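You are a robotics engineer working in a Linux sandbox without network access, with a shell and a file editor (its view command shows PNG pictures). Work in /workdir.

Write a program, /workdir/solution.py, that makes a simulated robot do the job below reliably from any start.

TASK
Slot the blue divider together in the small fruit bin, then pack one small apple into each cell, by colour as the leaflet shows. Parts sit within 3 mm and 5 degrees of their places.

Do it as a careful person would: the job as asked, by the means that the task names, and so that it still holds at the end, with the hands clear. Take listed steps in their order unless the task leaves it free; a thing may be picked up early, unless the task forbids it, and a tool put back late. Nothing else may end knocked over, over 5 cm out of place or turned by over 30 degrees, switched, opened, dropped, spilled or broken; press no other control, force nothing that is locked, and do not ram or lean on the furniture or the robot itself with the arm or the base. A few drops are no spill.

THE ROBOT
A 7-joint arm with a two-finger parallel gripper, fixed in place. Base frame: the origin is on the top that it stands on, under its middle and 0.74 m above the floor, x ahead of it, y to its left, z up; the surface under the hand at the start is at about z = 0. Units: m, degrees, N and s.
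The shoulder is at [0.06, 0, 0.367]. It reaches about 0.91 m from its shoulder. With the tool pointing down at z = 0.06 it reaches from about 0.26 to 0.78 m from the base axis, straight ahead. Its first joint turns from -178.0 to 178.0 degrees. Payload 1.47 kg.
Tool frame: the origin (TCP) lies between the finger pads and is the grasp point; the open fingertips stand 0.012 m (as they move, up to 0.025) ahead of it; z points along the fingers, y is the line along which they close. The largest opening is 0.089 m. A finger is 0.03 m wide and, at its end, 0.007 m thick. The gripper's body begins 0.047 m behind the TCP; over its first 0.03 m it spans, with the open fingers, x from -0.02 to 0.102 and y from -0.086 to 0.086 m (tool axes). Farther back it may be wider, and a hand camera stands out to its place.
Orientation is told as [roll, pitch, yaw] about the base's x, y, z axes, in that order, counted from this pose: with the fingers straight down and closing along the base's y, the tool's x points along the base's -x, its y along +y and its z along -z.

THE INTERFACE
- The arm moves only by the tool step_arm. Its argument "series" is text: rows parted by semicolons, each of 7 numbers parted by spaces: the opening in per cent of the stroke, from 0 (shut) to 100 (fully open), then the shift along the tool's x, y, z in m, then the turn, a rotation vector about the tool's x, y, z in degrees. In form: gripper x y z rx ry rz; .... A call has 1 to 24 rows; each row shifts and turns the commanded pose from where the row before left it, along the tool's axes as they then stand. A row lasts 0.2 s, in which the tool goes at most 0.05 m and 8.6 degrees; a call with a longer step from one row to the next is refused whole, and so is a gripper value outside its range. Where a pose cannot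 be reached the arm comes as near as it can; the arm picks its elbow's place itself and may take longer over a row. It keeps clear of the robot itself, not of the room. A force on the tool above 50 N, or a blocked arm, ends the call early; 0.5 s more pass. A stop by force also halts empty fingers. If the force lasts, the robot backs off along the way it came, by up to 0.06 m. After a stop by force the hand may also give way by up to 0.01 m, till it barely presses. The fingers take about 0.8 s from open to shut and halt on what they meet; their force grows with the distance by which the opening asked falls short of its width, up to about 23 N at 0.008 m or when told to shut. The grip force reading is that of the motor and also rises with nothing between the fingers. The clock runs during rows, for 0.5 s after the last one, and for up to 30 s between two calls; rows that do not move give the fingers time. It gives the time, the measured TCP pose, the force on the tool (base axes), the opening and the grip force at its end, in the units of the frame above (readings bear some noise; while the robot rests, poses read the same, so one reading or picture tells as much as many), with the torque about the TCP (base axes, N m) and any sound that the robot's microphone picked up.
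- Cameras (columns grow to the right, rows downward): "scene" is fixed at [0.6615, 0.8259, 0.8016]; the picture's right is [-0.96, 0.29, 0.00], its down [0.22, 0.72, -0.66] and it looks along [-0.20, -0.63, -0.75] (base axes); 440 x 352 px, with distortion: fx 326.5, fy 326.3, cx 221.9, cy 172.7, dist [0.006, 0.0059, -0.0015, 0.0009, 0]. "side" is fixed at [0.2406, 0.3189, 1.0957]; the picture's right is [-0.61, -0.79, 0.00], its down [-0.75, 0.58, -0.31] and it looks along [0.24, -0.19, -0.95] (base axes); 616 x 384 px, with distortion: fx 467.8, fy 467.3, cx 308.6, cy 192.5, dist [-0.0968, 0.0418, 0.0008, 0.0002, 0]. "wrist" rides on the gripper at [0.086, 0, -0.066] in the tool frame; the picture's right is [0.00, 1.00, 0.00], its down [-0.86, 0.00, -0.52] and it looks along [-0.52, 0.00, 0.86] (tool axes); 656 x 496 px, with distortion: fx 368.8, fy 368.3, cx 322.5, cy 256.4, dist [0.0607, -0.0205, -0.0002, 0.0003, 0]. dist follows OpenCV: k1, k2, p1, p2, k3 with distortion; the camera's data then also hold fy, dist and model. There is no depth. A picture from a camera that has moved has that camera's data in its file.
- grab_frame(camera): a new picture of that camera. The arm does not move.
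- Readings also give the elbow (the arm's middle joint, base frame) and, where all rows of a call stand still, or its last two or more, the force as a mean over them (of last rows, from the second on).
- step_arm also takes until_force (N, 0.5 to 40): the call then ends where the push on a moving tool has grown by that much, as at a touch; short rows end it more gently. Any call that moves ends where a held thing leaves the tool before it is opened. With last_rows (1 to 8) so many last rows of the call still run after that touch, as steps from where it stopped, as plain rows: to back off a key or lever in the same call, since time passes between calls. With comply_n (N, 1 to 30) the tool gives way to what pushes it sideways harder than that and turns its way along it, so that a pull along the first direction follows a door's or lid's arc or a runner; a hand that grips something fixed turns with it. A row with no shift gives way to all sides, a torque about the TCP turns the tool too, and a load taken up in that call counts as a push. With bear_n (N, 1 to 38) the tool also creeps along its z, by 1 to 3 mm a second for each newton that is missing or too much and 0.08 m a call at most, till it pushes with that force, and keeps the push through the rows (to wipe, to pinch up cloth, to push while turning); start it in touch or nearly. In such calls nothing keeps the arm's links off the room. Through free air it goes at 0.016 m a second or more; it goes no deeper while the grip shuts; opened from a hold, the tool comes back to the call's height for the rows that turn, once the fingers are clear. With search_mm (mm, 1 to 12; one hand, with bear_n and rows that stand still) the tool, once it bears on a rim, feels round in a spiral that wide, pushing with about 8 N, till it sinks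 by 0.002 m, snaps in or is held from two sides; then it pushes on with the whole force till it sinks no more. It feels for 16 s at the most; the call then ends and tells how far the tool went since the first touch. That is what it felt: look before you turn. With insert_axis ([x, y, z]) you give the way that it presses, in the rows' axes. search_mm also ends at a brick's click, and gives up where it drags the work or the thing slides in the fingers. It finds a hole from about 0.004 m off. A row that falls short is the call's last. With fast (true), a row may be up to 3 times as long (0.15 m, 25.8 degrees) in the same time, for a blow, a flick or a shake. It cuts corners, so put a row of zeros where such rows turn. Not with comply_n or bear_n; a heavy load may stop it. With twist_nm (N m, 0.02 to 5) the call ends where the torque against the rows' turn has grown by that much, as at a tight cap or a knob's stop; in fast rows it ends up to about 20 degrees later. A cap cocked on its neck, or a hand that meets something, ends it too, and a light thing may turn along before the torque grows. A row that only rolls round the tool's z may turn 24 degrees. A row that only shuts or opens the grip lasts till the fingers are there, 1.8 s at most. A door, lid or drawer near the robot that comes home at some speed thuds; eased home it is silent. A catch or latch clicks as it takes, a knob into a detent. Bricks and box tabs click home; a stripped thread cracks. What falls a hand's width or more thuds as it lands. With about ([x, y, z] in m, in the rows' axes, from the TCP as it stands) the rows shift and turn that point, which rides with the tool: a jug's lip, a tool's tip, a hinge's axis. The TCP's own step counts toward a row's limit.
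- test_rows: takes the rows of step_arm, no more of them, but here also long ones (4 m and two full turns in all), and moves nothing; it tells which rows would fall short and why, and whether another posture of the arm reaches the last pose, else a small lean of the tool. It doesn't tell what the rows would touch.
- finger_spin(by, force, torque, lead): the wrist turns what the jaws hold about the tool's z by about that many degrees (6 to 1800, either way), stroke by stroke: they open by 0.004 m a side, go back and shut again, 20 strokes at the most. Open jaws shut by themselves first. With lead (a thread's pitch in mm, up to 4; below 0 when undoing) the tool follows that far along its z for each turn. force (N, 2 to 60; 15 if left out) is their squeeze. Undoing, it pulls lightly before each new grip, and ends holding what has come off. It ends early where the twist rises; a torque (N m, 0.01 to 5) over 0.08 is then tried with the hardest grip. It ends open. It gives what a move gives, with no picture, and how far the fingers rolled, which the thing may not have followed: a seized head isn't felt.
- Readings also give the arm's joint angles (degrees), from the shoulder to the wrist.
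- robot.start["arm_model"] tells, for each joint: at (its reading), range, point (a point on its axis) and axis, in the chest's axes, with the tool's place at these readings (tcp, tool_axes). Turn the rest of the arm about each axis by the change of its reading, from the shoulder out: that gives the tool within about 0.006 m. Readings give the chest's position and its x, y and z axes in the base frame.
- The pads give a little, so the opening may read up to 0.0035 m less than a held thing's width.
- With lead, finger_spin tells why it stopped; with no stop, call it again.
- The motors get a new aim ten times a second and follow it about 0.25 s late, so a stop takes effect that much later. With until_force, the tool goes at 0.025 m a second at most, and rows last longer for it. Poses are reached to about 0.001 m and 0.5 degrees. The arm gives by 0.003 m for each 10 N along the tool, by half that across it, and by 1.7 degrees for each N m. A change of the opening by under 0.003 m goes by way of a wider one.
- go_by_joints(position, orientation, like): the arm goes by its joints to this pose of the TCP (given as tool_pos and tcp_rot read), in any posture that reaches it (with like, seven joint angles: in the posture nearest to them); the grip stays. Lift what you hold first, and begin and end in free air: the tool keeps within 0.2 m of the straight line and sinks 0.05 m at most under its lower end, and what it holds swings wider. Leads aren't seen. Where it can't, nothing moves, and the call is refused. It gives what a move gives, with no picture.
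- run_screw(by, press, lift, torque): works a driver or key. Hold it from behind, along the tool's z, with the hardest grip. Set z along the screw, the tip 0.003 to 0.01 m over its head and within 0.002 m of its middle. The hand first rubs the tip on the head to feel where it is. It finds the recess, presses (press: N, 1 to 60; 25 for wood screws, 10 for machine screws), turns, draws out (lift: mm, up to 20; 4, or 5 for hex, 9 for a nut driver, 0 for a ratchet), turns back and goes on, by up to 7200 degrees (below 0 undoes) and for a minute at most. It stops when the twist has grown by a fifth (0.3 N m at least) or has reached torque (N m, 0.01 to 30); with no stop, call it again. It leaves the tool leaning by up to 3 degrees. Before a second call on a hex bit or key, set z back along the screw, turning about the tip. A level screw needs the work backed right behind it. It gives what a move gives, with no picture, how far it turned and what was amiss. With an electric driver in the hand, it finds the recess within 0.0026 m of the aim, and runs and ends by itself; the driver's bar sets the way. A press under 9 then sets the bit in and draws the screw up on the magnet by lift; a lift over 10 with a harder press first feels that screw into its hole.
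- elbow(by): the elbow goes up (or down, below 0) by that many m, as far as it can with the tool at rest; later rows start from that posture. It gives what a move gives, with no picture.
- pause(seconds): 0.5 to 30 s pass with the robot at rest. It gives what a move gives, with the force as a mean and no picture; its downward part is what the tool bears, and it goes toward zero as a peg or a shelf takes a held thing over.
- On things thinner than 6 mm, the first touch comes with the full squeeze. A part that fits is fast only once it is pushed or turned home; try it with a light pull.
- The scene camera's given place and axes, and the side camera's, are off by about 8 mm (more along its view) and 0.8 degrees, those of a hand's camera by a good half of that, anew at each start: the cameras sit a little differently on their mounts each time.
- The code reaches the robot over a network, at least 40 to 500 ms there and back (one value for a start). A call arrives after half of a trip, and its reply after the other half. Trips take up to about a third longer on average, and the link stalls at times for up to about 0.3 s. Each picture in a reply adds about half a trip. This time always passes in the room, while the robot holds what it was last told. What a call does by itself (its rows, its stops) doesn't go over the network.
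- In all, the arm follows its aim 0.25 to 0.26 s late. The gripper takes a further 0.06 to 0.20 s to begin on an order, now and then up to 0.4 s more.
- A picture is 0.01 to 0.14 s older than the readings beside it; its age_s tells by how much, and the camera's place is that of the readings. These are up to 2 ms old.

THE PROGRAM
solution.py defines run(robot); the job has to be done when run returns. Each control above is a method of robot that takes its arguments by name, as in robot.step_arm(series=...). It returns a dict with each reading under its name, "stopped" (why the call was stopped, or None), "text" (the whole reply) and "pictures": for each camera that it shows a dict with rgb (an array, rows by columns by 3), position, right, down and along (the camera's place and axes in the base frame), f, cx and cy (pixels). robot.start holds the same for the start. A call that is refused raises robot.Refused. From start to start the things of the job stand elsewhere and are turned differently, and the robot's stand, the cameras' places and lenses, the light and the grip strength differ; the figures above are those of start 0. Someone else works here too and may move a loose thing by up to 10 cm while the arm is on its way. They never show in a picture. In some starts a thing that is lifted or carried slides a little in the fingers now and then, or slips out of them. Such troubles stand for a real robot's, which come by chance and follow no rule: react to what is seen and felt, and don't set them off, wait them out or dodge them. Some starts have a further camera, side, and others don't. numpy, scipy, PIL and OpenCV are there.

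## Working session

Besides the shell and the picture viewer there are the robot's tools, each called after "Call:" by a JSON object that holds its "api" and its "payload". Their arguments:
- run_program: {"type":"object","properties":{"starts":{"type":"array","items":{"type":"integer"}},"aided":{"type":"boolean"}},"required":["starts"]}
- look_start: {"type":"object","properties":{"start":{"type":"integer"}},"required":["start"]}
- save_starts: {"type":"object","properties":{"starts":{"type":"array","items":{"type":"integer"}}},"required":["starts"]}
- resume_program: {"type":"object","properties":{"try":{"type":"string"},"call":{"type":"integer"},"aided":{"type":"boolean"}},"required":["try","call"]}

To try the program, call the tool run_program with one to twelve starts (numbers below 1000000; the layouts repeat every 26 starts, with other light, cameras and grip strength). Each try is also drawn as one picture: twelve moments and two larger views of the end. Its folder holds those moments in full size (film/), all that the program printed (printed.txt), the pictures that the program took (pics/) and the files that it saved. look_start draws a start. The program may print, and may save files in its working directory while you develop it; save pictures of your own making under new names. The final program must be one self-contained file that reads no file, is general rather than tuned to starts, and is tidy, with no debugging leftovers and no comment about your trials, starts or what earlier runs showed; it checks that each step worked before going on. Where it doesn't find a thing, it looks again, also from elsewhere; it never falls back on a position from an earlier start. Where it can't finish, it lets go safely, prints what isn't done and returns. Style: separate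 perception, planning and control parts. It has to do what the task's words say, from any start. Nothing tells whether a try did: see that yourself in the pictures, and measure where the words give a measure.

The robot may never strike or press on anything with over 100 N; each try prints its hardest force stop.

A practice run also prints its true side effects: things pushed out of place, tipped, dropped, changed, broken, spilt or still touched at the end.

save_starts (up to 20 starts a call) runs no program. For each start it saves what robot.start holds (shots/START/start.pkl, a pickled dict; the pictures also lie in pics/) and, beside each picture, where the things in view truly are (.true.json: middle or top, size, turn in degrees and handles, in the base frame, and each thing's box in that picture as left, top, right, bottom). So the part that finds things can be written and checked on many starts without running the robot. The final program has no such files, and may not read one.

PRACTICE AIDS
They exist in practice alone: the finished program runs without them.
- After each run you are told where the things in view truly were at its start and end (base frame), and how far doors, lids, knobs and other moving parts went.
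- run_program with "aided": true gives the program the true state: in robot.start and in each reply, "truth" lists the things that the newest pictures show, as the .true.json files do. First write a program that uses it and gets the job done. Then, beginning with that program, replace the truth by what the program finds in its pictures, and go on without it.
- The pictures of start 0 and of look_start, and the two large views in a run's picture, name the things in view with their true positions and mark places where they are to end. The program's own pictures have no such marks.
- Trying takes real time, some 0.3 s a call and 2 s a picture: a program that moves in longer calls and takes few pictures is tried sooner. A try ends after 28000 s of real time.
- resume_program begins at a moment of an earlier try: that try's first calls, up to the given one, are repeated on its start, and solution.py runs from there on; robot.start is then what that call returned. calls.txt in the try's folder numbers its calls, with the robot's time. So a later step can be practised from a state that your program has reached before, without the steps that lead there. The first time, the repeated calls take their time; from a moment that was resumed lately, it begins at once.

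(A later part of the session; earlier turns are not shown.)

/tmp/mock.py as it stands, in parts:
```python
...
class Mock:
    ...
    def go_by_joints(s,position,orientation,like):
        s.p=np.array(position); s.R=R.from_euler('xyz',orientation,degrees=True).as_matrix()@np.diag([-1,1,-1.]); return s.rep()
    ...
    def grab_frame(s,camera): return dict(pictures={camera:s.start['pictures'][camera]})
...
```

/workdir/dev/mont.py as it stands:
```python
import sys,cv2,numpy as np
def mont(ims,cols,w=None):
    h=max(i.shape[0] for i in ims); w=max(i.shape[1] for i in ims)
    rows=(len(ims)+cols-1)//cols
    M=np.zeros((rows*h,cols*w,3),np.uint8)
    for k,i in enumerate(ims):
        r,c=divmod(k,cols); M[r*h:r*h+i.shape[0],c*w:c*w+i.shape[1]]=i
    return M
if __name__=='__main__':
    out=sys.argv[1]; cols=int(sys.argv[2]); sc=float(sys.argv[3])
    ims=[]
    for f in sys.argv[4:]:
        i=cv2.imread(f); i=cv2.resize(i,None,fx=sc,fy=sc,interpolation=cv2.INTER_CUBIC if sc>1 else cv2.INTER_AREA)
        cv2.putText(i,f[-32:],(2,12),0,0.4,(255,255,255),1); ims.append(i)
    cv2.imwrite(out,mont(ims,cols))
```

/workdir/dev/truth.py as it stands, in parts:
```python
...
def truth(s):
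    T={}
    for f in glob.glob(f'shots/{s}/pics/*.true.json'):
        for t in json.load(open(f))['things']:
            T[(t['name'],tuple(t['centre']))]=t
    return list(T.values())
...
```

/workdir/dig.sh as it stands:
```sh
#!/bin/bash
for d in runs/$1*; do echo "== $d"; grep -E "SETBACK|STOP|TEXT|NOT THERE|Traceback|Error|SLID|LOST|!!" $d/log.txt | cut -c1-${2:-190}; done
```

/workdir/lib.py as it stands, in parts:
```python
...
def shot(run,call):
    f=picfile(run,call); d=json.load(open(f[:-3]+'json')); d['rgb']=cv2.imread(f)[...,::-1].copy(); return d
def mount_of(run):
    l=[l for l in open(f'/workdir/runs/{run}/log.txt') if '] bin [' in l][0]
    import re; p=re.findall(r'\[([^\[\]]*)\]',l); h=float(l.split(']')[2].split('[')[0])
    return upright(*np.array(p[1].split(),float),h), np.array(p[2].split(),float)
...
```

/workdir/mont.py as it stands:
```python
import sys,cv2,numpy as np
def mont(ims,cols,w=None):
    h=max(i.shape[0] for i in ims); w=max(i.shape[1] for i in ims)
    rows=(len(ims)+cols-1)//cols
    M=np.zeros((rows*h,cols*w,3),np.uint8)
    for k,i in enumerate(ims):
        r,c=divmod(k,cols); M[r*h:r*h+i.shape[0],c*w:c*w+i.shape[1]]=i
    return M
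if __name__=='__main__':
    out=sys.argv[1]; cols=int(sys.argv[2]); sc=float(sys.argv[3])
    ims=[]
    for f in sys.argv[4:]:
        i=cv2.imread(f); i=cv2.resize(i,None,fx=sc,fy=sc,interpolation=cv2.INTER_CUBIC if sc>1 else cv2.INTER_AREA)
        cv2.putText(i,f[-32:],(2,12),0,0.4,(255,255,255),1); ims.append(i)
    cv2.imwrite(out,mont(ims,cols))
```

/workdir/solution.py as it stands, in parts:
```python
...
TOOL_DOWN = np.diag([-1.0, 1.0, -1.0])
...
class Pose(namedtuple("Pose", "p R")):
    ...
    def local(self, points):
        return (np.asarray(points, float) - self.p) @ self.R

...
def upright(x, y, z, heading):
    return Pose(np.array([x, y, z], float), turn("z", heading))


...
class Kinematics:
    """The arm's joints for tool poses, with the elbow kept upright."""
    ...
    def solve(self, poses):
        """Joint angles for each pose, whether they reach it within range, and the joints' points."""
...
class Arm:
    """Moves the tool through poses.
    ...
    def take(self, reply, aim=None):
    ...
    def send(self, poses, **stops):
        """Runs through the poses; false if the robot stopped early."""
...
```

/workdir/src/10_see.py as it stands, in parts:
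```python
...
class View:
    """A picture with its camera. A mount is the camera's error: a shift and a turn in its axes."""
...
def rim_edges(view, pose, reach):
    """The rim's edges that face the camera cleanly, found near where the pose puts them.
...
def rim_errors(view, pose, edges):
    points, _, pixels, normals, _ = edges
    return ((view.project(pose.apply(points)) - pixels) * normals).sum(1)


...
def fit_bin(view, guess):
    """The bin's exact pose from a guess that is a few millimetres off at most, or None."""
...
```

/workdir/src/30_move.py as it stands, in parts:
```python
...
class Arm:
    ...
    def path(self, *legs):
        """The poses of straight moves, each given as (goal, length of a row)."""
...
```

```bash
cd /workdir && sed -n 200,216p src/10_see.py; ls runs | tail -30; ./dig.sh 016; sed -n 1,60p runs/016_start31/log.txt | cut -c1-220
```

```text
def bin_is_there(view, pose):
    """Whether what the view shows of the rim is where the pose puts it."""
    edges = rim_edges(view, pose, 4)
    good = np.abs(rim_errors(view, pose, edges)) < 2.5
    return good.sum() >= max(12, 0.3 * edges[4])


def fit_bin(view, guess):
    """The bin's exact pose from a guess that is a few millimetres off at most, or None."""
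    v = np.array([guess.p[0], guess.p[1], guess.heading])

    def pose_of(v):
        return upright(v[0], v[1], guess.p[2], v[2])

    for reach in (12, 6, 3, 3):
        edges = rim_edges(view, pose_of(v), reach)
004_start2
005_start0
006_start0
007_start0
007_start26
007_start52
009_start2
010_start2
010_start27
010_start32
010_start41
010_start59
010_start63
011_start2
011_start27
011_start41
011_start59
012_start0
013_start0
014_start15
014_start18
014_start2
014_start4
015_start2
016_start18
016_start26
016_start27
016_start31
016_start39
016_start4
== runs/016_start18
== runs/016_start26
== runs/016_start27
[192 334s]   TEXT ["out of reach, approached as far as the arm can: row 12 (row 12: the arm would meet the robot's body; short by 0.006 m and 1.0 degrees)"]
[343 599s]   TEXT ['out of reach, approached as far as the arm can: row 10 (row 10: joint 1, 2 at its end (1 is at the shoulder); short by 0.013 m and 2.0 degrees)']
[345 601s]   TEXT ['out of reach, approached as far as the arm can: row 1 (row 1: joint 1, 2 at its end (1 is at the shoulder); short by 0.01 m and 7.0 degrees)']
[346 602s]   TEXT ['out of reach, approached as far as the arm can: row 1 (row 1: joint 1, 2 at its end (1 is at the shoulder); short by 0.013 m and 6.0 degrees)']
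[347 603s]   TEXT ['out of reach, approached as far as the arm can: row 1 (row 1: joint 1, 2 at its end (1 is at the shoulder); short by 0.014 m and 6.0 degrees)']
[348 604s]   TEXT ['out of reach, approached as far as the arm can: row 1 (row 1: joint 1, 2 at its end (1 is at the shoulder); short by 0.014 m and 6.0 degrees)']
[350 605s]   TEXT ['out of reach, approached as far as the arm can: row 1 (row 1: joint 1, 2 at its end (1 is at the shoulder); short by 0.005 m and 1.0 degrees)']
[351 607s] SETBACK the fingers missed the apple
== runs/016_start31
[61 92s] SETBACK the strip did not enter its grooves
[201 334s]   TEXT ['out of reach, approached as far as the arm can: row 4 (row 4: joint 1 at its end (1 is at the shoulder); short by 0.012 m and 6.0 degrees)']
[202 334s]   TEXT ['out of reach, approached as far as the arm can: row 1 (row 1: joint 1 at its end (1 is at the shoulder); short by 0.016 m and 2.0 degrees)']
[203 335s]   TEXT ['out of reach, approached as far as the arm can: row 1 (row 1: joint 1 at its end (1 is at the shoulder); short by 0.015 m and 2.0 degrees)']
[204 336s]   TEXT ['out of reach, approached as far as the arm can: row 1 (row 1: joint 1 at its end (1 is at the shoulder); short by 0.024 m and 2.0 degrees)']
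[206 337s]   TEXT ['out of reach, approached as far as the arm can: row 1 (row 1: joint 1 at its end (1 is at the shoulder); short by 0.003 m and 0.0 degrees)']
[207 339s] SETBACK the fingers missed the apple
[213 348s]   TEXT ['out of reach, approached as far as the arm can: row 3 (row 3: joint 1 at its end (1 is at the shoulder); short by 0.012 m and 4.0 degrees)']
[214 349s]   TEXT ['out of reach, approached as far as the arm can: row 1 (row 1: joint 1 at its end (1 is at the shoulder); short by 0.017 m and 1.0 degrees)']
[215 350s]   TEXT ['out of reach, approached as far as the arm can: row 1 (row 1: joint 1 at its end (1 is at the shoulder); short by 0.017 m and 1.0 degrees)']
[216 350s]   TEXT ['out of reach, approached as far as the arm can: row 1 (row 1: joint 1 at its end (1 is at the shoulder); short by 0.016 m and 1.0 degrees)']
[218 352s]   TEXT ['out of reach, approached as far as the arm can: row 2 (row 2: joint 1 at its end (1 is at the shoulder); short by 0.005 m and 0.0 degrees)']
[219 353s] SETBACK the fingers missed the apple
[225 363s]   TEXT ['out of reach, approached as far as the arm can: row 3 (row 3: joint 1 at its end (1 is at the shoulder); short by 0.013 m and 4.0 degrees)']
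[226 364s]   TEXT ['out of reach, approached as far as the arm can: row 1 (row 1: joint 1 at its end (1 is at the shoulder); short by 0.017 m and 1.0 degrees)']
[227 364s]   TEXT ['out of reach, approached as far as the arm can: row 1 (row 1: joint 1 at its end (1 is at the shoulder); short by 0.017 m and 1.0 degrees)']
[228 365s]   TEXT ['out of reach, approached as far as the arm can: row 1 (row 1: joint 1 at its end (1 is at the shoulder); short by 0.017 m and 1.0 degrees)']
[230 367s]   TEXT ['out of reach, approached as far as the arm can: row 2 (row 2: joint 1 at its end (1 is at the shoulder); short by 0.006 m and 0.0 degrees)']
[231 368s] SETBACK the fingers missed the apple
[233 372s]   TEXT ["out of reach, approached as far as the arm can: row 12 (row 12: the arm would meet the robot's body; short by 0.004 m and 0.0 degrees)"]
[237 378s]   TEXT ['out of reach, approached as far as the arm can: row 3 (row 3: joint 1 at its end (1 is at the shoulder); short by 0.012 m and 4.0 degrees)']
[238 378s]   TEXT ['out of reach, approached as far as the arm can: row 1 (row 1: joint 1 at its end (1 is at the shoulder); short by 0.017 m and 1.0 degrees)']
[239 379s]   TEXT ['out of reach, approached as far as the arm can: row 1 (row 1: joint 1 at its end (1 is at the shoulder); short by 0.018 m and 1.0 degrees)']
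[240 380s]   TEXT ['out of reach, approached as far as the arm can: row 1 (row 1: joint 1 at its end (1 is at the shoulder); short by 0.017 m and 1.0 degrees)']
[242 381s]   TEXT ['out of reach, approached as far as the arm can: row 3 (row 3: joint 1 at its end (1 is at the shoulder); short by 0.005 m and 0.0 degrees)']
[243 383s] SETBACK the fingers missed the apple
[249 393s]   TEXT ['out of reach, approached as far as the arm can: row 3 (row 3: joint 1 at its end (1 is at the shoulder); short by 0.014 m and 4.0 degrees)']
[250 393s]   TEXT ['out of reach, approached as far as the arm can: row 1 (row 1: joint 1 at its end (1 is at the shoulder); short by 0.014 m and 1.0 degrees)']
[251 394s]   TEXT ['out of reach, approached as far as the arm can: row 1 (row 1: joint 1 at its end (1 is at the shoulder); short by 0.023 m and 2.0 degrees)']
[252 395s]   TEXT ['out of reach, approached as far as the arm can: row 1 (row 1: joint 1 at its end (1 is at the shoulder); short by 0.023 m and 2.0 degrees)']
[254 397s]   TEXT ['out of reach, approached as far as the arm can: row 6 (row 6: joint 1 at its end (1 is at the shoulder); short by 0.005 m and 0.0 degrees)']
[255 399s] SETBACK the fingers missed the apple
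== runs/016_start39
== runs/016_start4
[277 490s] SETBACK the fingers met something beside the apple
[288 510s] SETBACK the fingers met something beside the apple
[298 530s] SETBACK the fingers met something beside the apple
[308 550s] SETBACK the fingers met something beside the apple
[319 571s] SETBACK the fingers met something beside the apple
[21 29s] bin [ 0.4445 -0.0454 -0.0003] -59.878850505086824 [ 0.0006  0.0034 -0.0015 -0.3262 -0.3444  0.2401] leaflet [0.6946 0.1418 0.    ] ryrygyryr ['red', 'yellow', 'green']
[23 31s] bin moved [-0.0415  0.043   0.    ] -0.02
[25 35s] strips [('long', array([0.2352, 0.2973, 0.0297]), 44.1, 0), ('short', array([0.3481, 0.1806, 0.0297]), 44.1, -1), ('short', array([0.2724, 0.2588, 0.0297]), 44.1, 1), ('long', array([0.3107, 0.2194, 0.0297]), 44
[30 45s] gripped strip 0.0028 [ 1.3924  0.     21.5178] polar [41.2135  0.3331  0.0504 -2.8564  0.      0.    ]
[31 45s]   truth in hand [ 0.0021 -0.      0.0212] tilt 0
[33 48s]   truth in hand [0.002  0.0001 0.0211] tilt 0
[35 52s]   truth in hand [ 0.0019 -0.0003  0.0208] tilt 0
[37 55s] hover error [-0.289  -0.4445  0.6013  0.      0.     -0.2038]
[38 59s] inserted [ -1.2319  -0.4131 -21.8987  -0.0005   0.2      0.2962]
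[39 59s]   truth in hand [ 0.0019 -0.0002  0.0191] tilt 11
[43 64s] bin moved [0.0484 0.0354 0.    ] 0.03
[45 68s] strips [('short', array([0.3486, 0.1804, 0.0297]), -135.9, 1), ('long', array([0.2355, 0.2971, 0.0297]), -136.0, 0), ('short', array([0.2727, 0.2587, 0.0297]), -136.0, -1)]
[52 79s] gripped strip 0.0029 [-0.066  0.    20.617] polar [59.4102  0.345   0.0504 15.3789  0.      0.    ]
[53 79s]   truth in hand [ 0.0002 -0.0002  0.0203] tilt 0
[55 83s]   truth in hand [0.0005 0.0001 0.0204] tilt 0
[57 87s]   truth in hand [0.0004 0.0002 0.0206] tilt 0
[59 89s] hover error [-0.237  -0.536   0.5005  0.1003 -0.2999  0.1222]
[60 92s] inserted [ -0.1644  -0.2626 -44.7995   0.0998   0.2001   0.1217]
[61 92s]   truth in hand [ 0.0007 -0.0007  0.0201] tilt 2
[61 92s] SETBACK the strip did not enter its grooves
[69 111s] bin moved [-0.0012  0.0538  0.    ] -0.01
[71 118s] pressed 0.0 -0.1
[74 122s] strips [('long', array([0.2366, 0.2963, 0.0297]), -136.0, -1), ('short', array([0.3489, 0.1803, 0.0297]), -135.8, 0), ('short', array([0.2731, 0.2583, 0.0297]), -135.9, -1)]
[80 132s] gripped strip 0.0028 [ 0.241   0.     20.2201] polar [59.1623  0.3448  0.0504 15.1207  0.      0.    ]
[81 132s]   truth in hand [0.0011 0.0007 0.0199] tilt 0
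[83 135s]   truth in hand [0.0013 0.0003 0.0193] tilt 0
[85 139s]   truth in hand [0.0011 0.0002 0.0193] tilt 0
[88 143s] hover error [-0.494  -0.0339  0.7036  0.0002  0.1    -0.191 ]
[89 148s] inserted [-0.7898 -0.321   0.1036 -0.0003 -0.2    -0.191 ]
[90 148s]   truth in hand [ 0.0016 -0.0001  0.0198] tilt 0
[94 154s] bin moved [0.4805 0.1213 0.    ] 0.0
[96 161s] pressed 0.0 -0.2
[99 165s] strips [('short', array([0.35  , 0.1795, 0.0297]), -135.8, 0), ('short', array([0.2741, 0.2575, 0.0297]), -135.8, -2)]
[106 175s] gripped strip 0.0028 [ 0.1963  0.     20.5306] polar [50.162   0.3348  0.0504  5.9548  0.      0.    ]
[107 175s]   truth in hand [0.0004 0.0003 0.0202] tilt 0
[109 178s]   truth in hand [ 0.0007 -0.0006  0.0196] tilt 0
[111 181s]   truth in hand [ 0.0011 -0.0001  0.0197] tilt 0
[114 184s] hover error [ 0.0133 -0.232  -0.186   0.1     0.0001  0.1097]
[115 190s] inserted [-0.7652 -0.6835  0.014   0.0998  0.2001  0.1095]
[116 190s]   truth in hand [ 0.0004 -0.0002  0.0202] tilt 0
[120 196s] bin moved [-0.2412 -0.342   0.    ] -0.0
[122 203s] pressed 0.0 -0.3
[125 208s] strips [('short', array([0.3518, 0.1779, 0.0296]), -135.8, 5)]
[131 217s] gripped strip 0.0028 [-0.3464  0.     21.5535] polar [ 31.6355   0.3414   0.0502 -12.5842   0.       0.    ]
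[132 217s]   truth in hand [-0.0002  0.0002  0.0211] tilt 0
[134 221s]   truth in hand [-0.0005 -0.0001  0.0214] tilt 0
[136 223s]   truth in hand [-0.0003 -0.0001  0.0206] tilt 0
[138 226s] hover error [-0.1964 -0.2593 -0.163   0.0998 -0.1002 -0.1952]
[140 232s] inserted [-0.6791 -0.4236  0.137   0.1     0.2     0.0045]
[141 232s]   truth in hand [ 0.0001 -0.0004  0.0211] tilt 0
[145 238s] bin moved [0.149  0.1652 0.    ] 0.0
[147 246s] pressed 0.0 0.0
[150 249s] bin moved [0.0711 0.1254 0.    ] 0.0
[150 249s] packed 
[152 252s] apple red [ 0.6299 -0.3151  0.0292]
[156 258s]   there? [ 1.2378 -0.1641  0.    ]
[158 262s] gripped apple 0.0541 [ 0.3647  0.     13.2165] polar [-28.9425   0.6512   0.0422   1.0575   0.       0.    ]
[159 262s]   truth in hand [0.0001 0.0001 0.0134] tilt 1
[162 268s]   truth in hand [ 0.0001 -0.0002  0.0137] tilt 1
[166 277s] set down (-1, -1) [ 1.1848  0.4954 -0.2     0.1     0.0001  0.1092] 0.0541 widest 0.06565914523562696 wrist 3.1021538873424106
```

```bash
cd /workdir && cat lib.py show.py slides.py /tmp/p1.py dev/mock.py; sed -n 28,50p runs/016_start31/calls.txt | cut -c1-250
```

```text
"""offline helpers"""
import glob,json,cv2,numpy as np,pickle
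np.set_printoptions(precision=4,suppress=True,linewidth=200)
src="".join(open(f).read() for f in sorted(glob.glob('/workdir/src/[0-8]*.py')))
def note(*a): print(*a)
exec(compile(src,'sol','exec'),globals())
def pic(run,n,cam='wrist'):
    f=glob.glob(f'/workdir/runs/{run}*/pics/{n:03d}_{cam}.png')[0]
    d=json.load(open(f[:-3]+'json')); d['rgb']=cv2.imread(f)[...,::-1].copy(); return d
def start(s): return pickle.load(open(f'/workdir/shots/{s}/start.pkl','rb'))
def picfile(run,call):
    d=glob.glob(f'/workdir/runs/{run}')[0]
    g=[int(l.split()[0]) for l in open(d+'/calls.txt') if 'grab_frame' in l]
    fs=sorted([f for f in glob.glob(d+'/pics/*.png') if '/000_' not in f],key=lambda f:int(f.split('/')[-1].split('_')[0]))
    g=g[len(g)-len(fs):]
    return fs[max(i for i,c in enumerate(g) if c<=call)]
def shot(run,call):
    f=picfile(run,call); d=json.load(open(f[:-3]+'json')); d['rgb']=cv2.imread(f)[...,::-1].copy(); return d
def mount_of(run):
    l=[l for l in open(f'/workdir/runs/{run}/log.txt') if '] bin [' in l][0]
    import re; p=re.findall(r'\[([^\[\]]*)\]',l); h=float(l.split(']')[2].split('[')[0])
    return upright(*np.array(p[1].split(),float),h), np.array(p[2].split(),float)
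def view(run,call): return View(shot(run,call),mount_of(run)[1])
"""show.py cols scale run:call,call ..."""
import sys,subprocess
from lib import picfile
fs=[picfile(a.split(':')[0],int(c)) for a in sys.argv[3:] for c in a.split(':')[1].split(',')]
subprocess.run(['python3','/workdir/mont.py','/tmp/m.png',sys.argv[1],sys.argv[2]]+fs)
import sys,re,glob,numpy as np
for f in sorted(glob.glob(f'runs/{sys.argv[1]}*/log.txt')):
    first=None;n=0
    for l in open(f):
        if 'gripped' in l: first=None; g=l[:60].strip(); n+=1; shown=False
        if 'truth in hand' in l:
            v=np.array(re.findall(r'\[([^\]]*)\]',l)[1].split(),float)*1000; t=float(l.split()[-1])
            if first is None: first=(v,t)
            elif (np.abs(v-first[0]).max()>2.2 or abs(t-first[1])>3) and not shown: print(f.split('/')[1],g,'|',l.split(']')[0],first,'->',v.round(1),t); shown=True
import sys; sys.path.insert(0,'/workdir')
from lib import *
from truth import truth
import time
def setup(s):
    st=start(s); T=truth(s); v=View(st['pictures']['scene'])
    b=[t for t in T if 'bin' in t['name']][0]; bp=upright(*b['centre'][:2],0,b['yaw'])
    v.set_mount(align_on_bin(v,bp)); P=Planner(st)
    l=[t for t in T if 'leaf' in t['name']]
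    P.leaflet=upright(*l[0]['centre'][:2],0,l[0]['yaw'])@upright(0,-0.1025,0,0) if l else spot_leaflet(v,bp.p,0.45)
    P.leaflet_margin=0.002
    return P,bp,T
def tr(f,*a):
    try: return f(*a)
    except OutOfReach as e: return None
if __name__=='__main__':
  for s in (eval(sys.argv[1]) if sys.argv[1:] else range(26)):
    P,bp,T=setup(s); out='%2d'%s; t0=time.time()
    S=sorted([t for t in T if 'divider' in t['name']],key=lambda t:(t['name'][0],np.hypot(t['centre'][0]-.06,t['centre'][1])))
    for t,slot in zip(S,SLOTS):
        sp=upright(*t['centre'],t['yaw']); g=tr(P.strip_grasp,Strip(slot.kind,sp),bp@slot.pose)
        if g is None: out+=' NONE'; continue
        z=sp.R.T@g[0].R[:,2]; out+=' (%3.0f,%3.0f,%2.0f)'%(np.degrees(np.arcsin(z[0])),np.degrees(np.arctan2(z[1],-z[2])),100*abs(sp.local(g[0].apply([0,0,.0127]))[0]))
        for al in (0,-.085,.085):
            p=tr(P.pressing,bp@slot.pose@upright(al,0,.02,0)); l='X' if p is None else '%.0f'%np.degrees(np.arccos(-p.R[2,2].clip(-1,1)))
            if l!='0': out+='p'+l
    t1=time.time(); out+=' |'
    A=[Apple('red',np.array(t['centre']),0.027*Outline.DIRECTIONS) for t in T if t['name']=='small apple']
    for a,cell in zip(A,CELLS):
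        g=tr(P.apple_grasp,a,[o for o in A if o is not a],bp,cell)
        out+=' NONE' if g is None else ' %2.0f'%np.degrees(np.arccos(-g[0].R[2,2].clip(-1,1)))
    print(out,'%.1f %.1f s'%(t1-t0,time.time()-t1),flush=True)
import sys; sys.path.insert(0,'/workdir')
import pickle,numpy as np,runpy,os
from scipy.spatial.transform import Rotation as R
from truth import truth
class Mock:
    class Refused(Exception): pass
    def __init__(s,n):
        s.start=pickle.load(open(f'/workdir/shots/{n}/start.pkl','rb')); s.start['truth']=truth(n)
        s.p=np.array(s.start['tool_pos']); s.R=R.from_euler('xyz',s.start['tcp_rot'],degrees=True).as_matrix()@np.diag([-1,1,-1.]); s.n=0
    def rep(s):
        s.n+=1
        return dict(tool_pos=s.p.tolist(),tcp_rot=R.from_matrix(s.R@np.diag([-1,1,-1.])).as_euler('xyz',degrees=True).tolist(),gripper_width=0.089,ft_force=[0,0,0],torque=[0,0,0],stopped=None,text='',time=s.n)
    def step_arm(s,series,**k):
        for row in series.split(';'):
            v=np.array(row.split(),float); assert np.linalg.norm(v[1:4])<=0.05 and np.linalg.norm(v[4:])<=8.6,v
            s.p=s.p+s.R@v[1:4]; s.R=s.R@R.from_rotvec(v[4:],degrees=True).as_matrix()
        return s.rep()
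    def go_by_joints(s,position,orientation,like):
        s.p=np.array(position); s.R=R.from_euler('xyz',orientation,degrees=True).as_matrix()@np.diag([-1,1,-1.]); return s.rep()
    def pause(s,seconds): return s.rep()
    def grab_frame(s,camera): return dict(pictures={camera:s.start['pictures'][camera]})
if __name__=='__main__':
    for n in sys.argv[1:]:
        os.chdir('/workdir'); m=Mock(int(n)); os.chdir('/tmp')
        runpy.run_path('/workdir/solution.py')['run'](m); print(n,'ok',m.n)
28 41.1 s grab_frame
29 43.4 s step_arm
30 44.8 s step_arm
31 44.9 s grab_frame
32 48.3 s step_arm
33 48.4 s grab_frame
34 52.3 s step_arm
35 52.3 s grab_frame
36 53.8 s step_arm
37 54.8 s step_arm
38 58.7 s step_arm
39 58.8 s grab_frame
40 60.2 s step_arm
41 62.8 s step_arm
42 64.5 s step_arm
43 64.6 s grab_frame
44 68.2 s step_arm
45 68.3 s grab_frame
46 71.6 s step_arm
47 72.8 s step_arm
48 73.8 s step_arm
49 74.8 s step_arm
50 74.9 s grab_frame
```

```bash
cd /workdir && python3 show.py 2 1 016_start31:35,39,43,69
```

```text
(no output)
```

View /tmp/m.png

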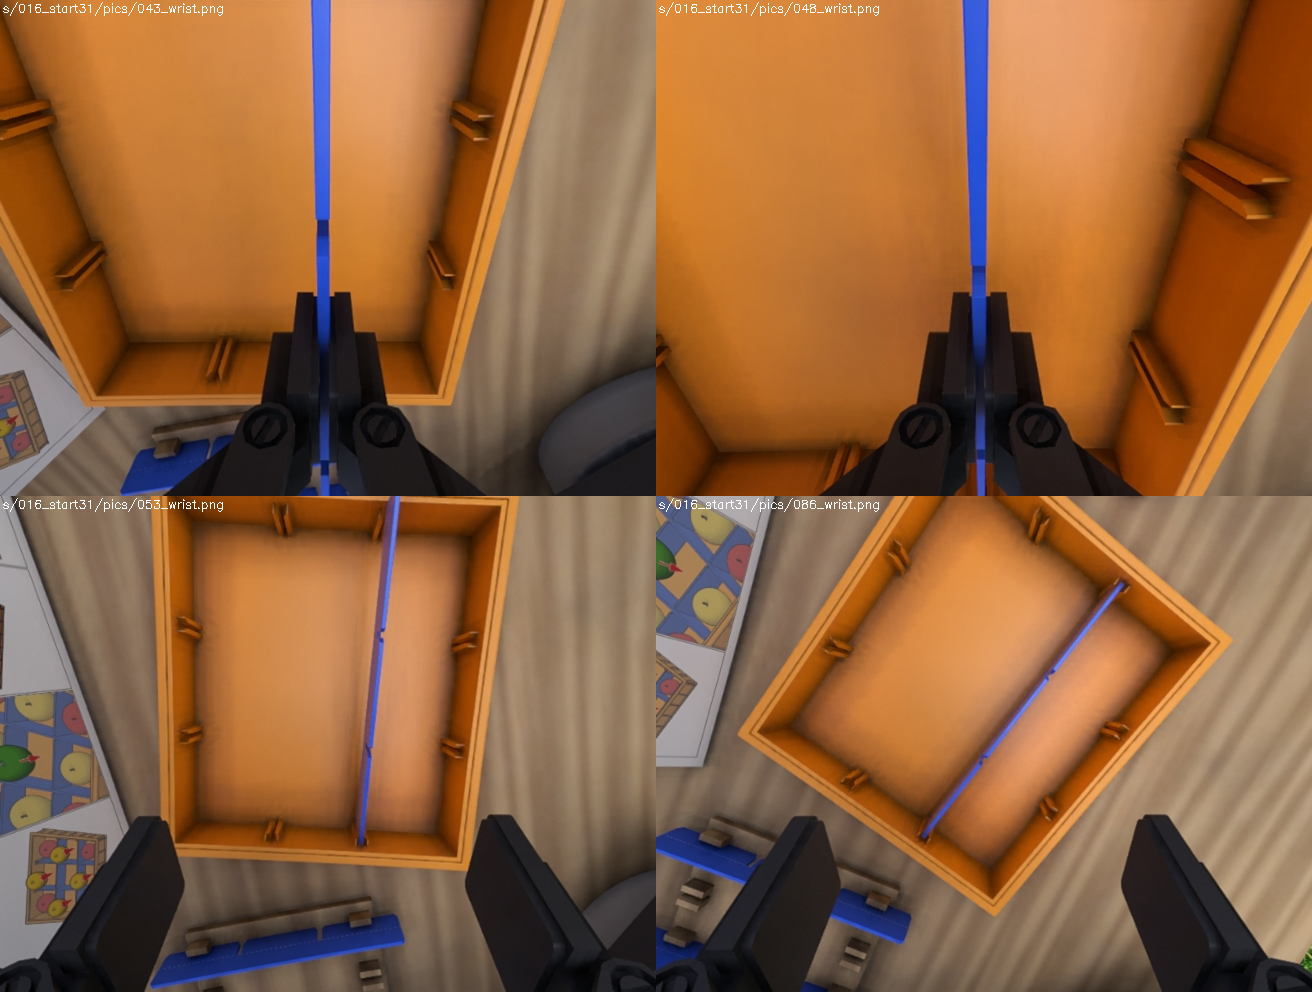

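```bash
cd /workdir && sed -n 192,202p runs/016_start31/calls.txt; cat > dev/e8.py <<'EOF'

def note(*a): pass
def run(robot):
    np.set_printoptions(precision=3, suppress=True, linewidth=200)
    s = robot.start
    K = Kinematics(s); arm = Arm(robot)
    print("start", s["time"], s["joint angles"], s["elbow"], s["tool_pos"], s["tcp_rot"])
    print("ideal", K.solve([arm.pose])[0][0])
    print("range", s["arm_model"]["range"])
    for k in range(2):
        r = robot.elbow(by=0.3)
        print("elbow", r["time"], r["joint angles"], r["elbow"], r["tool_pos"], r["tcp_rot"], r["text"][:200].replace("\n", " | "))
    arm.take(r)
    angles = Rotation.from_matrix(arm.pose.R @ TOOL_DOWN).as_euler("xyz", degrees=True)
    r = robot.go_by_joints(position=arm.pose.p.tolist(), orientation=angles.tolist(), like=K.solve([arm.pose])[0][0].tolist())
    print("joints", r["time"], r["joint angles"], r["elbow"], r["tool_pos"], r["tcp_rot"], r["text"][:200].replace("\n", " | "))
EOF
cat src/[0-8]*.py dev/e8.py > solution.py; grep -nE "^\[(19[0-9]|20[0-2]) " runs/016_start31/log.txt | cut -c1-150
```

```text
192 319.5 s step_arm
193 320.7 s step_arm
194 323.3 s step_arm
195 324.9 s step_arm
196 325.0 s grab_frame
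197 327.0 s step_arm
198 327.1 s grab_frame
199 331.2 s step_arm
200 331.3 s grab_frame
201 333.6 s step_arm
202 334.4 s step_arm
71:[192 320s] settled [-0.0537  0.1938 -1.0249 -0.1184  0.0999  0.1037]
72:[196 325s] bin moved [0.1377 0.2002 0.    ] -0.02
73:[196 325s] packed r(-1, 1)[-0.3  0.4] r(-1, -1)[-0.4 -1.2]
74:[198 327s] close (-1, 1) [ 0.5603 -0.4502] apple-truth [-0.5829 -1.7194  0.1835]
75:[200 331s] apple red [ 0.6671 -0.3857  0.0292]
76:[201 334s]   TEXT ['out of reach, approached as far as the arm can: row 4 (row 4: joint 1 at its end (1 is at the shoulder); short by 0.012 m and 6
77:[202 334s]   TEXT ['out of reach, approached as far as the arm can: row 1 (row 1: joint 1 at its end (1 is at the shoulder); short by 0.016 m and 2
```

Call:
{"api": "resume_program", "payload": {"try": "016_start31", "call": 195, "aided": true}}

```text
start 31: the program ran to its end; ended at 326 s after 3 calls; force stops 0; side effects: none; picture: runs/017_start31/film.png
truly, at the start (base frame, m): small fruit bin middle [0.444, -0.044, 0.028], turned -60.0 degrees; long divider strip middle [0.235, 0.299, 0.03], turned 44.0 degrees; short divider strip middle [0.273, 0.26, 0.03], turned 44.0 degrees; long divider strip middle [0.31, 0.221, 0.03], turned 44.0 degrees; short divider strip middle [0.348, 0.182, 0.03], turned 44.0 degrees; small apple middle [0.592, -0.244, 0.03], turned 118.0 degrees; small apple middle [0.63, -0.315, 0.029], turned -175.0 degrees; small apple middle [0.668, -0.384, 0.029], turned -108.0 degrees; small apple middle [0.662, -0.206, 0.029], turned -41.0 degrees; small apple middle [0.7, -0.277, 0.03], turned 26.0 degrees; small apple middle [0.737, -0.348, 0.029], turned 93.0 degrees; small apple middle [0.734, -0.169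, 0.03], turned 160.0 degrees; small apple middle [0.772, -0.239, 0.029], turned -133.0 degrees; small apple middle [0.808, -0.31, 0.03], turned -66.0 degrees
truly, at the end (base frame, m): small fruit bin middle [0.444, -0.044, 0.028], turned -60.0 degrees; long divider strip middle [0.478, -0.025, 0.025], turned -60.0 degrees; short divider strip middle [0.422, -0.007, 0.025], turned 30.0 degrees; long divider strip middle [0.411, -0.064, 0.025], turned -60.0 degrees; short divider strip middle [0.467, -0.083, 0.025], turned 30.0 degrees; small apple middle [0.592, -0.244, 0.03], turned 118.0 degrees; small apple middle [0.333, -0.007, 0.03], turned -151.0 degrees; small apple middle [0.668, -0.384, 0.029], turned -108.0 degrees; small apple middle [0.662, -0.206, 0.029], turned -41.0 degrees; small apple middle [0.7, -0.277, 0.03], turned 26.0 degrees; small apple middle [0.737, -0.348, 0.029], turned 93.0 degrees; small apple middle [0.734, -0.169, 0.03], turned 160.0 degrees; small apple middle [0.471, 0.071, 0.03], turned -118.0 degrees; small apple middle [0.808, -0.31, 0.03], turned -66.0 degrees; strip rack middle [0.293, 0.238, 0.012], turned -46.0 degrees; packing leaflet middle [0.694, 0.145, 0.133], turned -44.0 degrees
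start 320.5 [-72.9, -97.4, 68.4, 161.6, 83.8, 85.3, -32.9] [0.0182, 0.2953, 0.3495] [0.393, -0.026, 0.2485] [0.0, 22.0, 158.6]
ideal [ -3.669 -34.228   1.306 168.92  -14.858  25.139  31.285]
range [[-175.0, 175.0], [-116.0, 118.0], [-175.0, 175.0], [-3.0, 181.0], [-175.0, 175.0], [-95.0, 178.0], [-175.0, 175.0]]
elbow 321.7 [-63.0, -74.1, 66.4, 162.5, 73.5, 62.1, -28.8] [-0.0234, 0.2692, 0.4672] [0.3933, -0.0257, 0.2483] [0.0, 21.9, 158.6] time: 321.7 | tool_pos: [0.3933, -0.0257, 0.2483] | tcp_rot: [0.0, 21.9, 158.6] | ft_force: [-0.5, 0.2, -0.5] | torque: [-0.03, -0.01, 0.0] | gripper_width: 0.0887 | grip_force: 0.0 | joint angles: [-63.0, -74.1, 6
elbow 322.6 [-63.0, -74.2, 66.5, 162.5, 73.5, 62.1, -28.8] [-0.0236, 0.2679, 0.4664] [0.3933, -0.0258, 0.2483] [0.1, 21.9, 158.7] time: 322.6 | tool_pos: [0.3933, -0.0258, 0.2483] | tcp_rot: [0.1, 21.9, 158.7] | ft_force: [-0.6, 0.2, -0.8] | torque: [-0.02, 0.0, 0.01] | gripper_width: 0.0887 | grip_force: 0.1 | joint angles: [-63.0, -74.2, 66
joints 325.5 [-3.9, -34.1, 1.8, 168.9, -15.1, 25.3, 31.6] [-0.0633, 0.0088, 0.6378] [0.3929, -0.0257, 0.2483] [0.4, 22.0, 158.8] time: 325.5 | tool_pos: [0.3929, -0.0257, 0.2483] | tcp_rot: [0.4, 22.0, 158.8] | ft_force: [-0.8, -0.6, -0.2] | torque: [0.02, 0.01, 0.01] | gripper_width: 0.0887 | grip_force: 0.1 | joint angles: [-3.9, -34.1, 1.
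```

```bash
cd /workdir && ls runs/016_start31 runs/016_start31/pics | head -20; cat truth.py; python3 - <<'EOF'
from truth import truth
for t in truth(5)[:3]: print(t)
EOF
grep -h "\] bin \[" runs/01[46]*/log.txt | cut -c1-130
```

```text
runs/016_start31:
calls.txt
film
film.png
log.txt
pics
printed.txt
solution.py

runs/016_start31/pics:
000_scene.json
000_scene.png
000_side.json
000_side.png
000_wrist.json
000_wrist.png
005_wrist.json
005_wrist.png
007_wrist.json
007_wrist.png
import json,glob,pickle,numpy as np
def truth(s):
    T={}
    for f in glob.glob(f'shots/{s}/pics/*.true.json'):
        for t in json.load(open(f))['things']:
            T[(t['name'],tuple(t['centre']))]=t
    return list(T.values())
if __name__=='__main__':
  for s in range(26):
    st=pickle.load(open(f'shots/{s}/start.pkl','rb'))
    T=truth(s)
    print(s,st['tool_pos'],st['tcp_rot'],list(st['pictures']),st['joint angles'])
    for t in T:
        if t['name']!='small apple': print('   ',t['name'][:8],t['centre'],t['yaw'],'r=%.2f'%np.hypot(*t['centre'][:2]), t['size'] if s<2 or 'bin' in t['name'] else '',end=';')
    print()
{'name': 'small fruit bin', 'centre': [0.444, -0.044, 0.028], 'size': [0.288, 0.258, 0.056], 'yaw': -60.0, 'tilt': 0, 'foot_top_z': [0.0, 0.056], 'box': [125, 129, 265, 240]}
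{'name': 'long divider strip', 'centre': [0.235, 0.299, 0.03], 'size': [0.262, 0.003, 0.04], 'yaw': 44.0, 'tilt': 0, 'foot_top_z': [0.01, 0.05], 'box': [98, 89, 168, 128]}
{'name': 'short divider strip', 'centre': [0.273, 0.26, 0.03], 'size': [0.232, 0.003, 0.04], 'yaw': 44.0, 'tilt': 0, 'foot_top_z': [0.01, 0.05], 'box': [110, 96, 175, 133]}
[21 30s] bin [0.5836 0.1197 0.0007] -135.344752453348 [ 0.0027 -0.0001 -0.0126  0.2349  0.4249  0.6733] leaflet [ 0.8211 -0.0491  
[21 32s] bin [0.3467 0.3182 0.0002] -12.119843771194502 [-0.0028 -0.0017  0.0001  0.2558  0.17   -0.0295] leaflet [0.3971 0.5967 0
[21 35s] bin [ 0.3243 -0.1685  0.0011] -85.33044004708884 [ 0.0009 -0.0019  0.0047 -0.3005 -0.0603  0.4196] leaflet [ 0.6089 -0.12
[22 36s] bin [0.3925 0.0228 0.0002] -57.30530729905522 [-0.002   0.0014 -0.0007  0.1812  0.3475  0.3755] leaflet [ 0.6184 -0.2149 
[21 32s] bin [0.3467 0.3182 0.    ] -12.115183380539433 [-0.0029 -0.0017  0.0003  0.2539  0.175  -0.0345] leaflet [0.3971 0.5966 0
[21 30s] bin [0.5601 0.1433 0.0002] 134.93423109521046 [-0.0006  0.0016  0.0016 -0.7185 -0.0818 -0.2917] leaflet [ 0.6951 -0.167  
[22 36s] bin [ 0.4153 -0.2643 -0.0002] 158.1719853213218 [-0.0001  0.0021  0.0061  0.4974  0.5139 -0.308 ] leaflet [ 0.3998 -0.607
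[21 29s] bin [ 0.4445 -0.0454 -0.0003] -59.878850505086824 [ 0.0006  0.0034 -0.0015 -0.3262 -0.3444  0.2401] leaflet [0.6946 0.141
[22 35s] bin [ 0.3878 -0.2352 -0.0004] 178.70104004475516 [ 0.0008 -0.003   0.0033 -0.6314 -0.1964  0.2283] leaflet [ 0.3319 -0.56
[22 36s] bin [0.3925 0.0228 0.0001] -57.28584809924576 [-0.002   0.0013 -0.0007  0.1715  0.3467  0.3577] leaflet [ 0.6182 -0.2152 
```

Call:
{"api": "save_starts", "payload": {"starts": [26,27,31,39]}}

```text
shots/26: start.pkl, pics/000_scene.true.json, pics/000_wrist.true.json, pics/000_side.true.json
shots/27: start.pkl, pics/000_scene.true.json, pics/000_wrist.true.json, pics/000_side.true.json
shots/31: start.pkl, pics/000_scene.true.json, pics/000_wrist.true.json, pics/000_side.true.json
shots/39: start.pkl, pics/000_scene.true.json, pics/000_wrist.true.json, pics/000_side.true.json
```

```bash
cd /workdir && python3 - <<'EOF'
from lib import *
from truth import truth
for run,s in (('014_start15',15),('014_start2',2),('016_start18',18),('016_start26',26),('016_start27',27),('016_start31',31),('016_start39',39),('016_start4',4)):
    b,m=mount_of(run); t=[t for t in truth(s) if 'bin' in t['name']][0]
    print(run,(b.p[:2]-t['centre'][:2])*1000, round((b.heading-t['yaw']+90)%180-90,2), t['centre'])
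EOF
grep -h "truth in hand" runs/016*/log.txt | head -0; cat runs/016_start31/printed.txt
```

```text
014_start15 [-0.4 -0.3] -0.34 [0.584, 0.12, 0.028]
014_start2 [-0.7  0.5] -0.33 [0.325, -0.169, 0.028]
016_start18 [-0.3  0.2] -0.12 [0.347, 0.318, 0.028]
016_start26 [ 0.1 -0.7] -0.07 [0.56, 0.144, 0.028]
016_start27 [-0.7  0.7] 0.17 [0.416, -0.265, 0.028]
016_start31 [ 0.5 -1.4] 0.12 [0.444, -0.044, 0.028]
016_start39 [-1.2 -1.2] -0.3 [0.389, -0.234, 0.028]
016_start4 [ 0.5 -0.2] -0.29 [0.392, 0.023, 0.028]
Stopped, because a red apple could not be set into its cell. Not done: packing the apples.
```

```bash
cd /workdir && cat > /tmp/c1.py <<'EOF'
import sys; sys.path.insert(0,'/workdir')
from lib import *
from truth import truth
for run,s in (('016_start31',31),('016_start39',39),('016_start26',26)):
    b,m=mount_of(run); t=[t for t in truth(s) if 'bin' in t['name']][0]
    calls=[int(l.split()[0]) for l in open(f'runs/{run}/calls.txt') if 'grab_frame' in l]
    print(run,m, t['centre'],t['yaw'])
    for c in [c for c in calls if c<25]:
        d=shot(run,c); v=View(d,m); p=fit_bin(v,b)
        if p is None: print(c,None); continue
        e=rim_edges(v,p,3); r=rim_errors(v,p,e)
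        print(c,'age',d.get('age_s'),'cam',v.camera.p.round(3),'right',v.camera.R[:,0].round(2),'along',v.camera.R[:,2].round(2),((p.p-b.p)*1000)[:2].round(2),round(p.heading-b.heading,2),len(r),'rms %.2f'%np.sqrt(np.mean(np.minimum(r**2,1))))
EOF
python3 /tmp/c1.py; python3 -c "
import json;d=json.load(open('/workdir/runs/016_start31/pics/007_wrist.json'));print(d)"
```

```text
016_start31 [ 0.0006  0.0034 -0.0015 -0.3262 -0.3444  0.2401] [0.444, -0.044, 0.028] -60.0
4 age 0.028 cam [ 0.445 -0.036  0.436] right [-1.   0.1 -0. ] along [ 0.02  0.16 -0.99] [ 0.38 -0.02] 0.0 309 rms 0.09
6 age 0.024 cam [ 0.507 -0.147  0.352] right [-0.86  0.43 -0.28] along [ 0.51  0.72 -0.47] [ 0.23 -0.83] 0.06 66 rms 0.15
8 age 0.019 cam [ 0.443 -0.048  0.417] right [-0.99  0.15 -0.01] along [ 0.03  0.16 -0.99] [-0.   -0.05] -0.0 311 rms 0.08
10 age 0.03 cam [ 0.321 -0.034  0.387] right [-0.99  0.14 -0.01] along [ 0.03  0.16 -0.99] [0.05 0.1 ] 0.01 210 rms 0.12
12 age 0.042 cam [ 0.561 -0.066  0.387] right [-0.99  0.14 -0.01] along [ 0.03  0.16 -0.99] [-0.    0.13] 0.01 227 rms 0.13
14 age 0.03 cam [ 0.431 -0.125  0.244] right [-0.99  0.14 -0.01] along [ 0.08  0.51 -0.86] [-0.1   0.16] -0.05 210 rms 0.39
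17 age 0.022 cam [0.452 0.021 0.243] right [ 0.99 -0.14  0.  ] along [-0.07 -0.52 -0.85] [0.08 0.07] 0.05 192 rms 0.34
19 age 0.029 cam [ 0.56  -0.071  0.387] right [ 0.99 -0.14 -0.01] along [-0.03 -0.17 -0.99] [ 0.08 -0.12] -0.01 241 rms 0.21
21 age 0.045 cam [ 0.324 -0.037  0.387] right [ 0.99 -0.14 -0.  ] along [-0.03 -0.17 -0.99] [-0.22  0.04] -0.0 213 rms 0.21
23 age 0.051 cam [ 0.446 -0.049  0.345] right [ 1.    0.08 -0.01] along [ 0.01 -0.17 -0.99] [0.   0.04] -0.02 268 rms 0.14
016_start39 [ 0.0008 -0.003   0.0033 -0.6314 -0.1964  0.2283] [0.389, -0.234, 0.028] 179.0
4 age 0.035 cam [ 0.397 -0.252  0.432] right [-0.8   0.59 -0.  ] along [ 0.11  0.14 -0.98] [-0.16 -0.27] -0.02 317 rms 0.09
7 None
9 age 0.025 cam [ 0.389 -0.235  0.412] right [ 0.8 -0.6 -0. ] along [-0.11 -0.14 -0.99] [0.18 0.2 ] -0.01 307 rms 0.11
11 age 0.042 cam [ 0.489 -0.304  0.38 ] right [ 0.81 -0.59 -0.  ] along [-0.1  -0.14 -0.98] [-0.04 -0.05] -0.01 215 rms 0.18
13 age 0.023 cam [ 0.293 -0.162  0.382] right [ 0.81 -0.58 -0.  ] along [-0.1  -0.14 -0.99] [-0.09  0.04] 0.0 275 rms 0.18
15 age 0.037 cam [ 0.434 -0.171  0.237] right [ 0.81 -0.59 -0.  ] along [-0.31 -0.43 -0.85] [-0.01  0.03] 0.02 206 rms 0.47
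18 age 0.032 cam [ 0.343 -0.296  0.237] right [-0.81  0.58  0.  ] along [ 0.3   0.43 -0.85] [-0.02 -0.01] 0.01 199 rms 0.26
20 age 0.036 cam [ 0.287 -0.165  0.382] right [-0.81  0.59 -0.01] along [ 0.11  0.14 -0.98] [-0.2   0.07] -0.0 255 rms 0.15
22 age 0.04 cam [ 0.485 -0.308  0.384] right [-0.81  0.59 -0.  ] along [ 0.1   0.14 -0.99] [ 0.04 -0.01] -0.0 275 rms 0.18
24 age 0.051 cam [ 0.381 -0.237  0.342] right [-0.75  0.67 -0.01] along [ 0.12  0.12 -0.99] [ 0.1  -0.02] 0.0 279 rms 0.11
016_start26 [-0.0006  0.0016  0.0016 -0.7185 -0.0818 -0.2917] [0.56, 0.144, 0.028] -45.0
4 age 0.09 cam [0.544 0.158 0.433] right [ 0.95  0.32 -0.01] along [ 0.05 -0.16 -0.99] [-0.35 -0.02] 0.02 320 rms 0.09
6 None
8 age 0.105 cam [0.558 0.15  0.414] right [ 0.96  0.29 -0.  ] along [ 0.05 -0.16 -0.99] [-0.2   0.09] -0.01 311 rms 0.16
10 age 0.107 cam [0.674 0.182 0.383] right [ 0.96  0.29 -0.  ] along [ 0.05 -0.16 -0.99] [0.36 0.14] -0.1 214 rms 0.41
12 age 0.103 cam [0.443 0.115 0.384] right [ 0.96  0.29 -0.  ] along [ 0.05 -0.16 -0.99] [-0.7  -0.81] 0.01 238 rms 0.18
14 age 0.11 cam [0.539 0.219 0.241] right [ 0.96  0.29 -0.01] along [ 0.15 -0.5  -0.85] [0.06 0.17] 0.04 198 rms 0.28
17 age 0.083 cam [0.581 0.08  0.239] right [-0.96 -0.29 -0.  ] along [-0.15  0.51 -0.85] [0.08 0.17] -0.02 194 rms 0.29
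19 age 0.107 cam [0.445 0.116 0.384] right [-0.96 -0.29 -0.  ] along [-0.05  0.17 -0.98] [-0.41 -0.24] -0.02 206 rms 0.24
21 age 0.11 cam [0.674 0.185 0.383] right [-0.96 -0.29 -0.  ] along [-0.05  0.17 -0.98] [ 0.04 -0.1 ] 0.01 225 rms 0.13
23 age 0.095 cam [0.561 0.146 0.344] right [-0.98 -0.2  -0.  ] along [-0.03  0.17 -0.99] [0.16 0.25] -0.01 269 rms 0.12
{'position': [0.5084, -0.1484, 0.3488], 'right': [-0.863, 0.423, -0.2763], 'down': [0.0034, 0.5519, 0.834], 'along': [0.5052, 0.7188, -0.4777], 'f': 368.8, 'cx': 322.5, 'cy': 256.4, 'fy': 368.3, 'dist': [0.0607, -0.0205, -0.0002, 0.0003, 0], 'model': 'radial', 'age_s': 0.024}
```

```bash
cd /workdir && cat > dev/e9.py <<'EOF'

def note(*a): pass
def run(robot):
    np.set_printoptions(precision=3, suppress=True, linewidth=200)
    s = robot.start
    arm = Arm(robot); arm.opening = 0
    last = {}
    take = arm.take
    def spy(reply, aim=None):
        last.update(reply); take(reply, aim)
    arm.take = spy
    top = arm.pose
    def show(tag):
        t = [t for t in last.get("truth", []) if "divider" in t["name"] and np.linalg.norm(arm.pose.local(t["centre"])) < 0.05]
        print(tag, "t", last["time"], "pos", (1000 * top.local(arm.pose.p)).round(1), "F", np.array(last["ft_force"]) @ arm.pose.R, "T", np.array(last["torque"]) @ arm.pose.R, last["stopped"] and last["stopped"][:30], [x["tilt"] for x in t])
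    def go(x, z, step=0.002, **kw):
        poses = arm.path((top @ upright(x, 0, z, 0), step))
        arm.send(poses + poses[-1:] * 3, **kw); show("go %.1f %.1f" % (x * 1000, z * 1000))
    go(0, 0); go(0, 0)
    for z in (0.005, 0.008, 0.011, 0.013): go(0, z)
    go(0, 0.013); go(0, 0.013)
    for x in (-0.001, -0.002, -0.003): go(x, 0.013)
    go(-0.002, 0.013)
    go(-0.002, 0.02); go(-0.002, 0.03)
    robot.grab_frame(camera="wrist")
    go(-0.002, 0.05, 0.004, until_force=6); go(-0.002, 0.059, 0.002, until_force=6)
    last.update(robot.grab_frame(camera="wrist")); show("end")
    seat = arm.pose
    go(-0.002, 0.0, 0.004)
    for x0, way in ((-0.005, 1), (0.004, -1)):
        go(x0, 0)
        for z in (0.008, 0.013): go(x0, z)
        for k in (1, 2, 3): go(x0 + way * 0.0015 * k, 0.013)
        x = x0 + way * 0.0045
        go(x, 0.05, 0.004, until_force=6); go(x, 0.059, 0.002, until_force=6)
        last.update(robot.grab_frame(camera="wrist")); show("end")
        go(x, 0.0, 0.004)
EOF
cat src/[0-8]*.py dev/e9.py > solution.py
```

```text
(no output)
```

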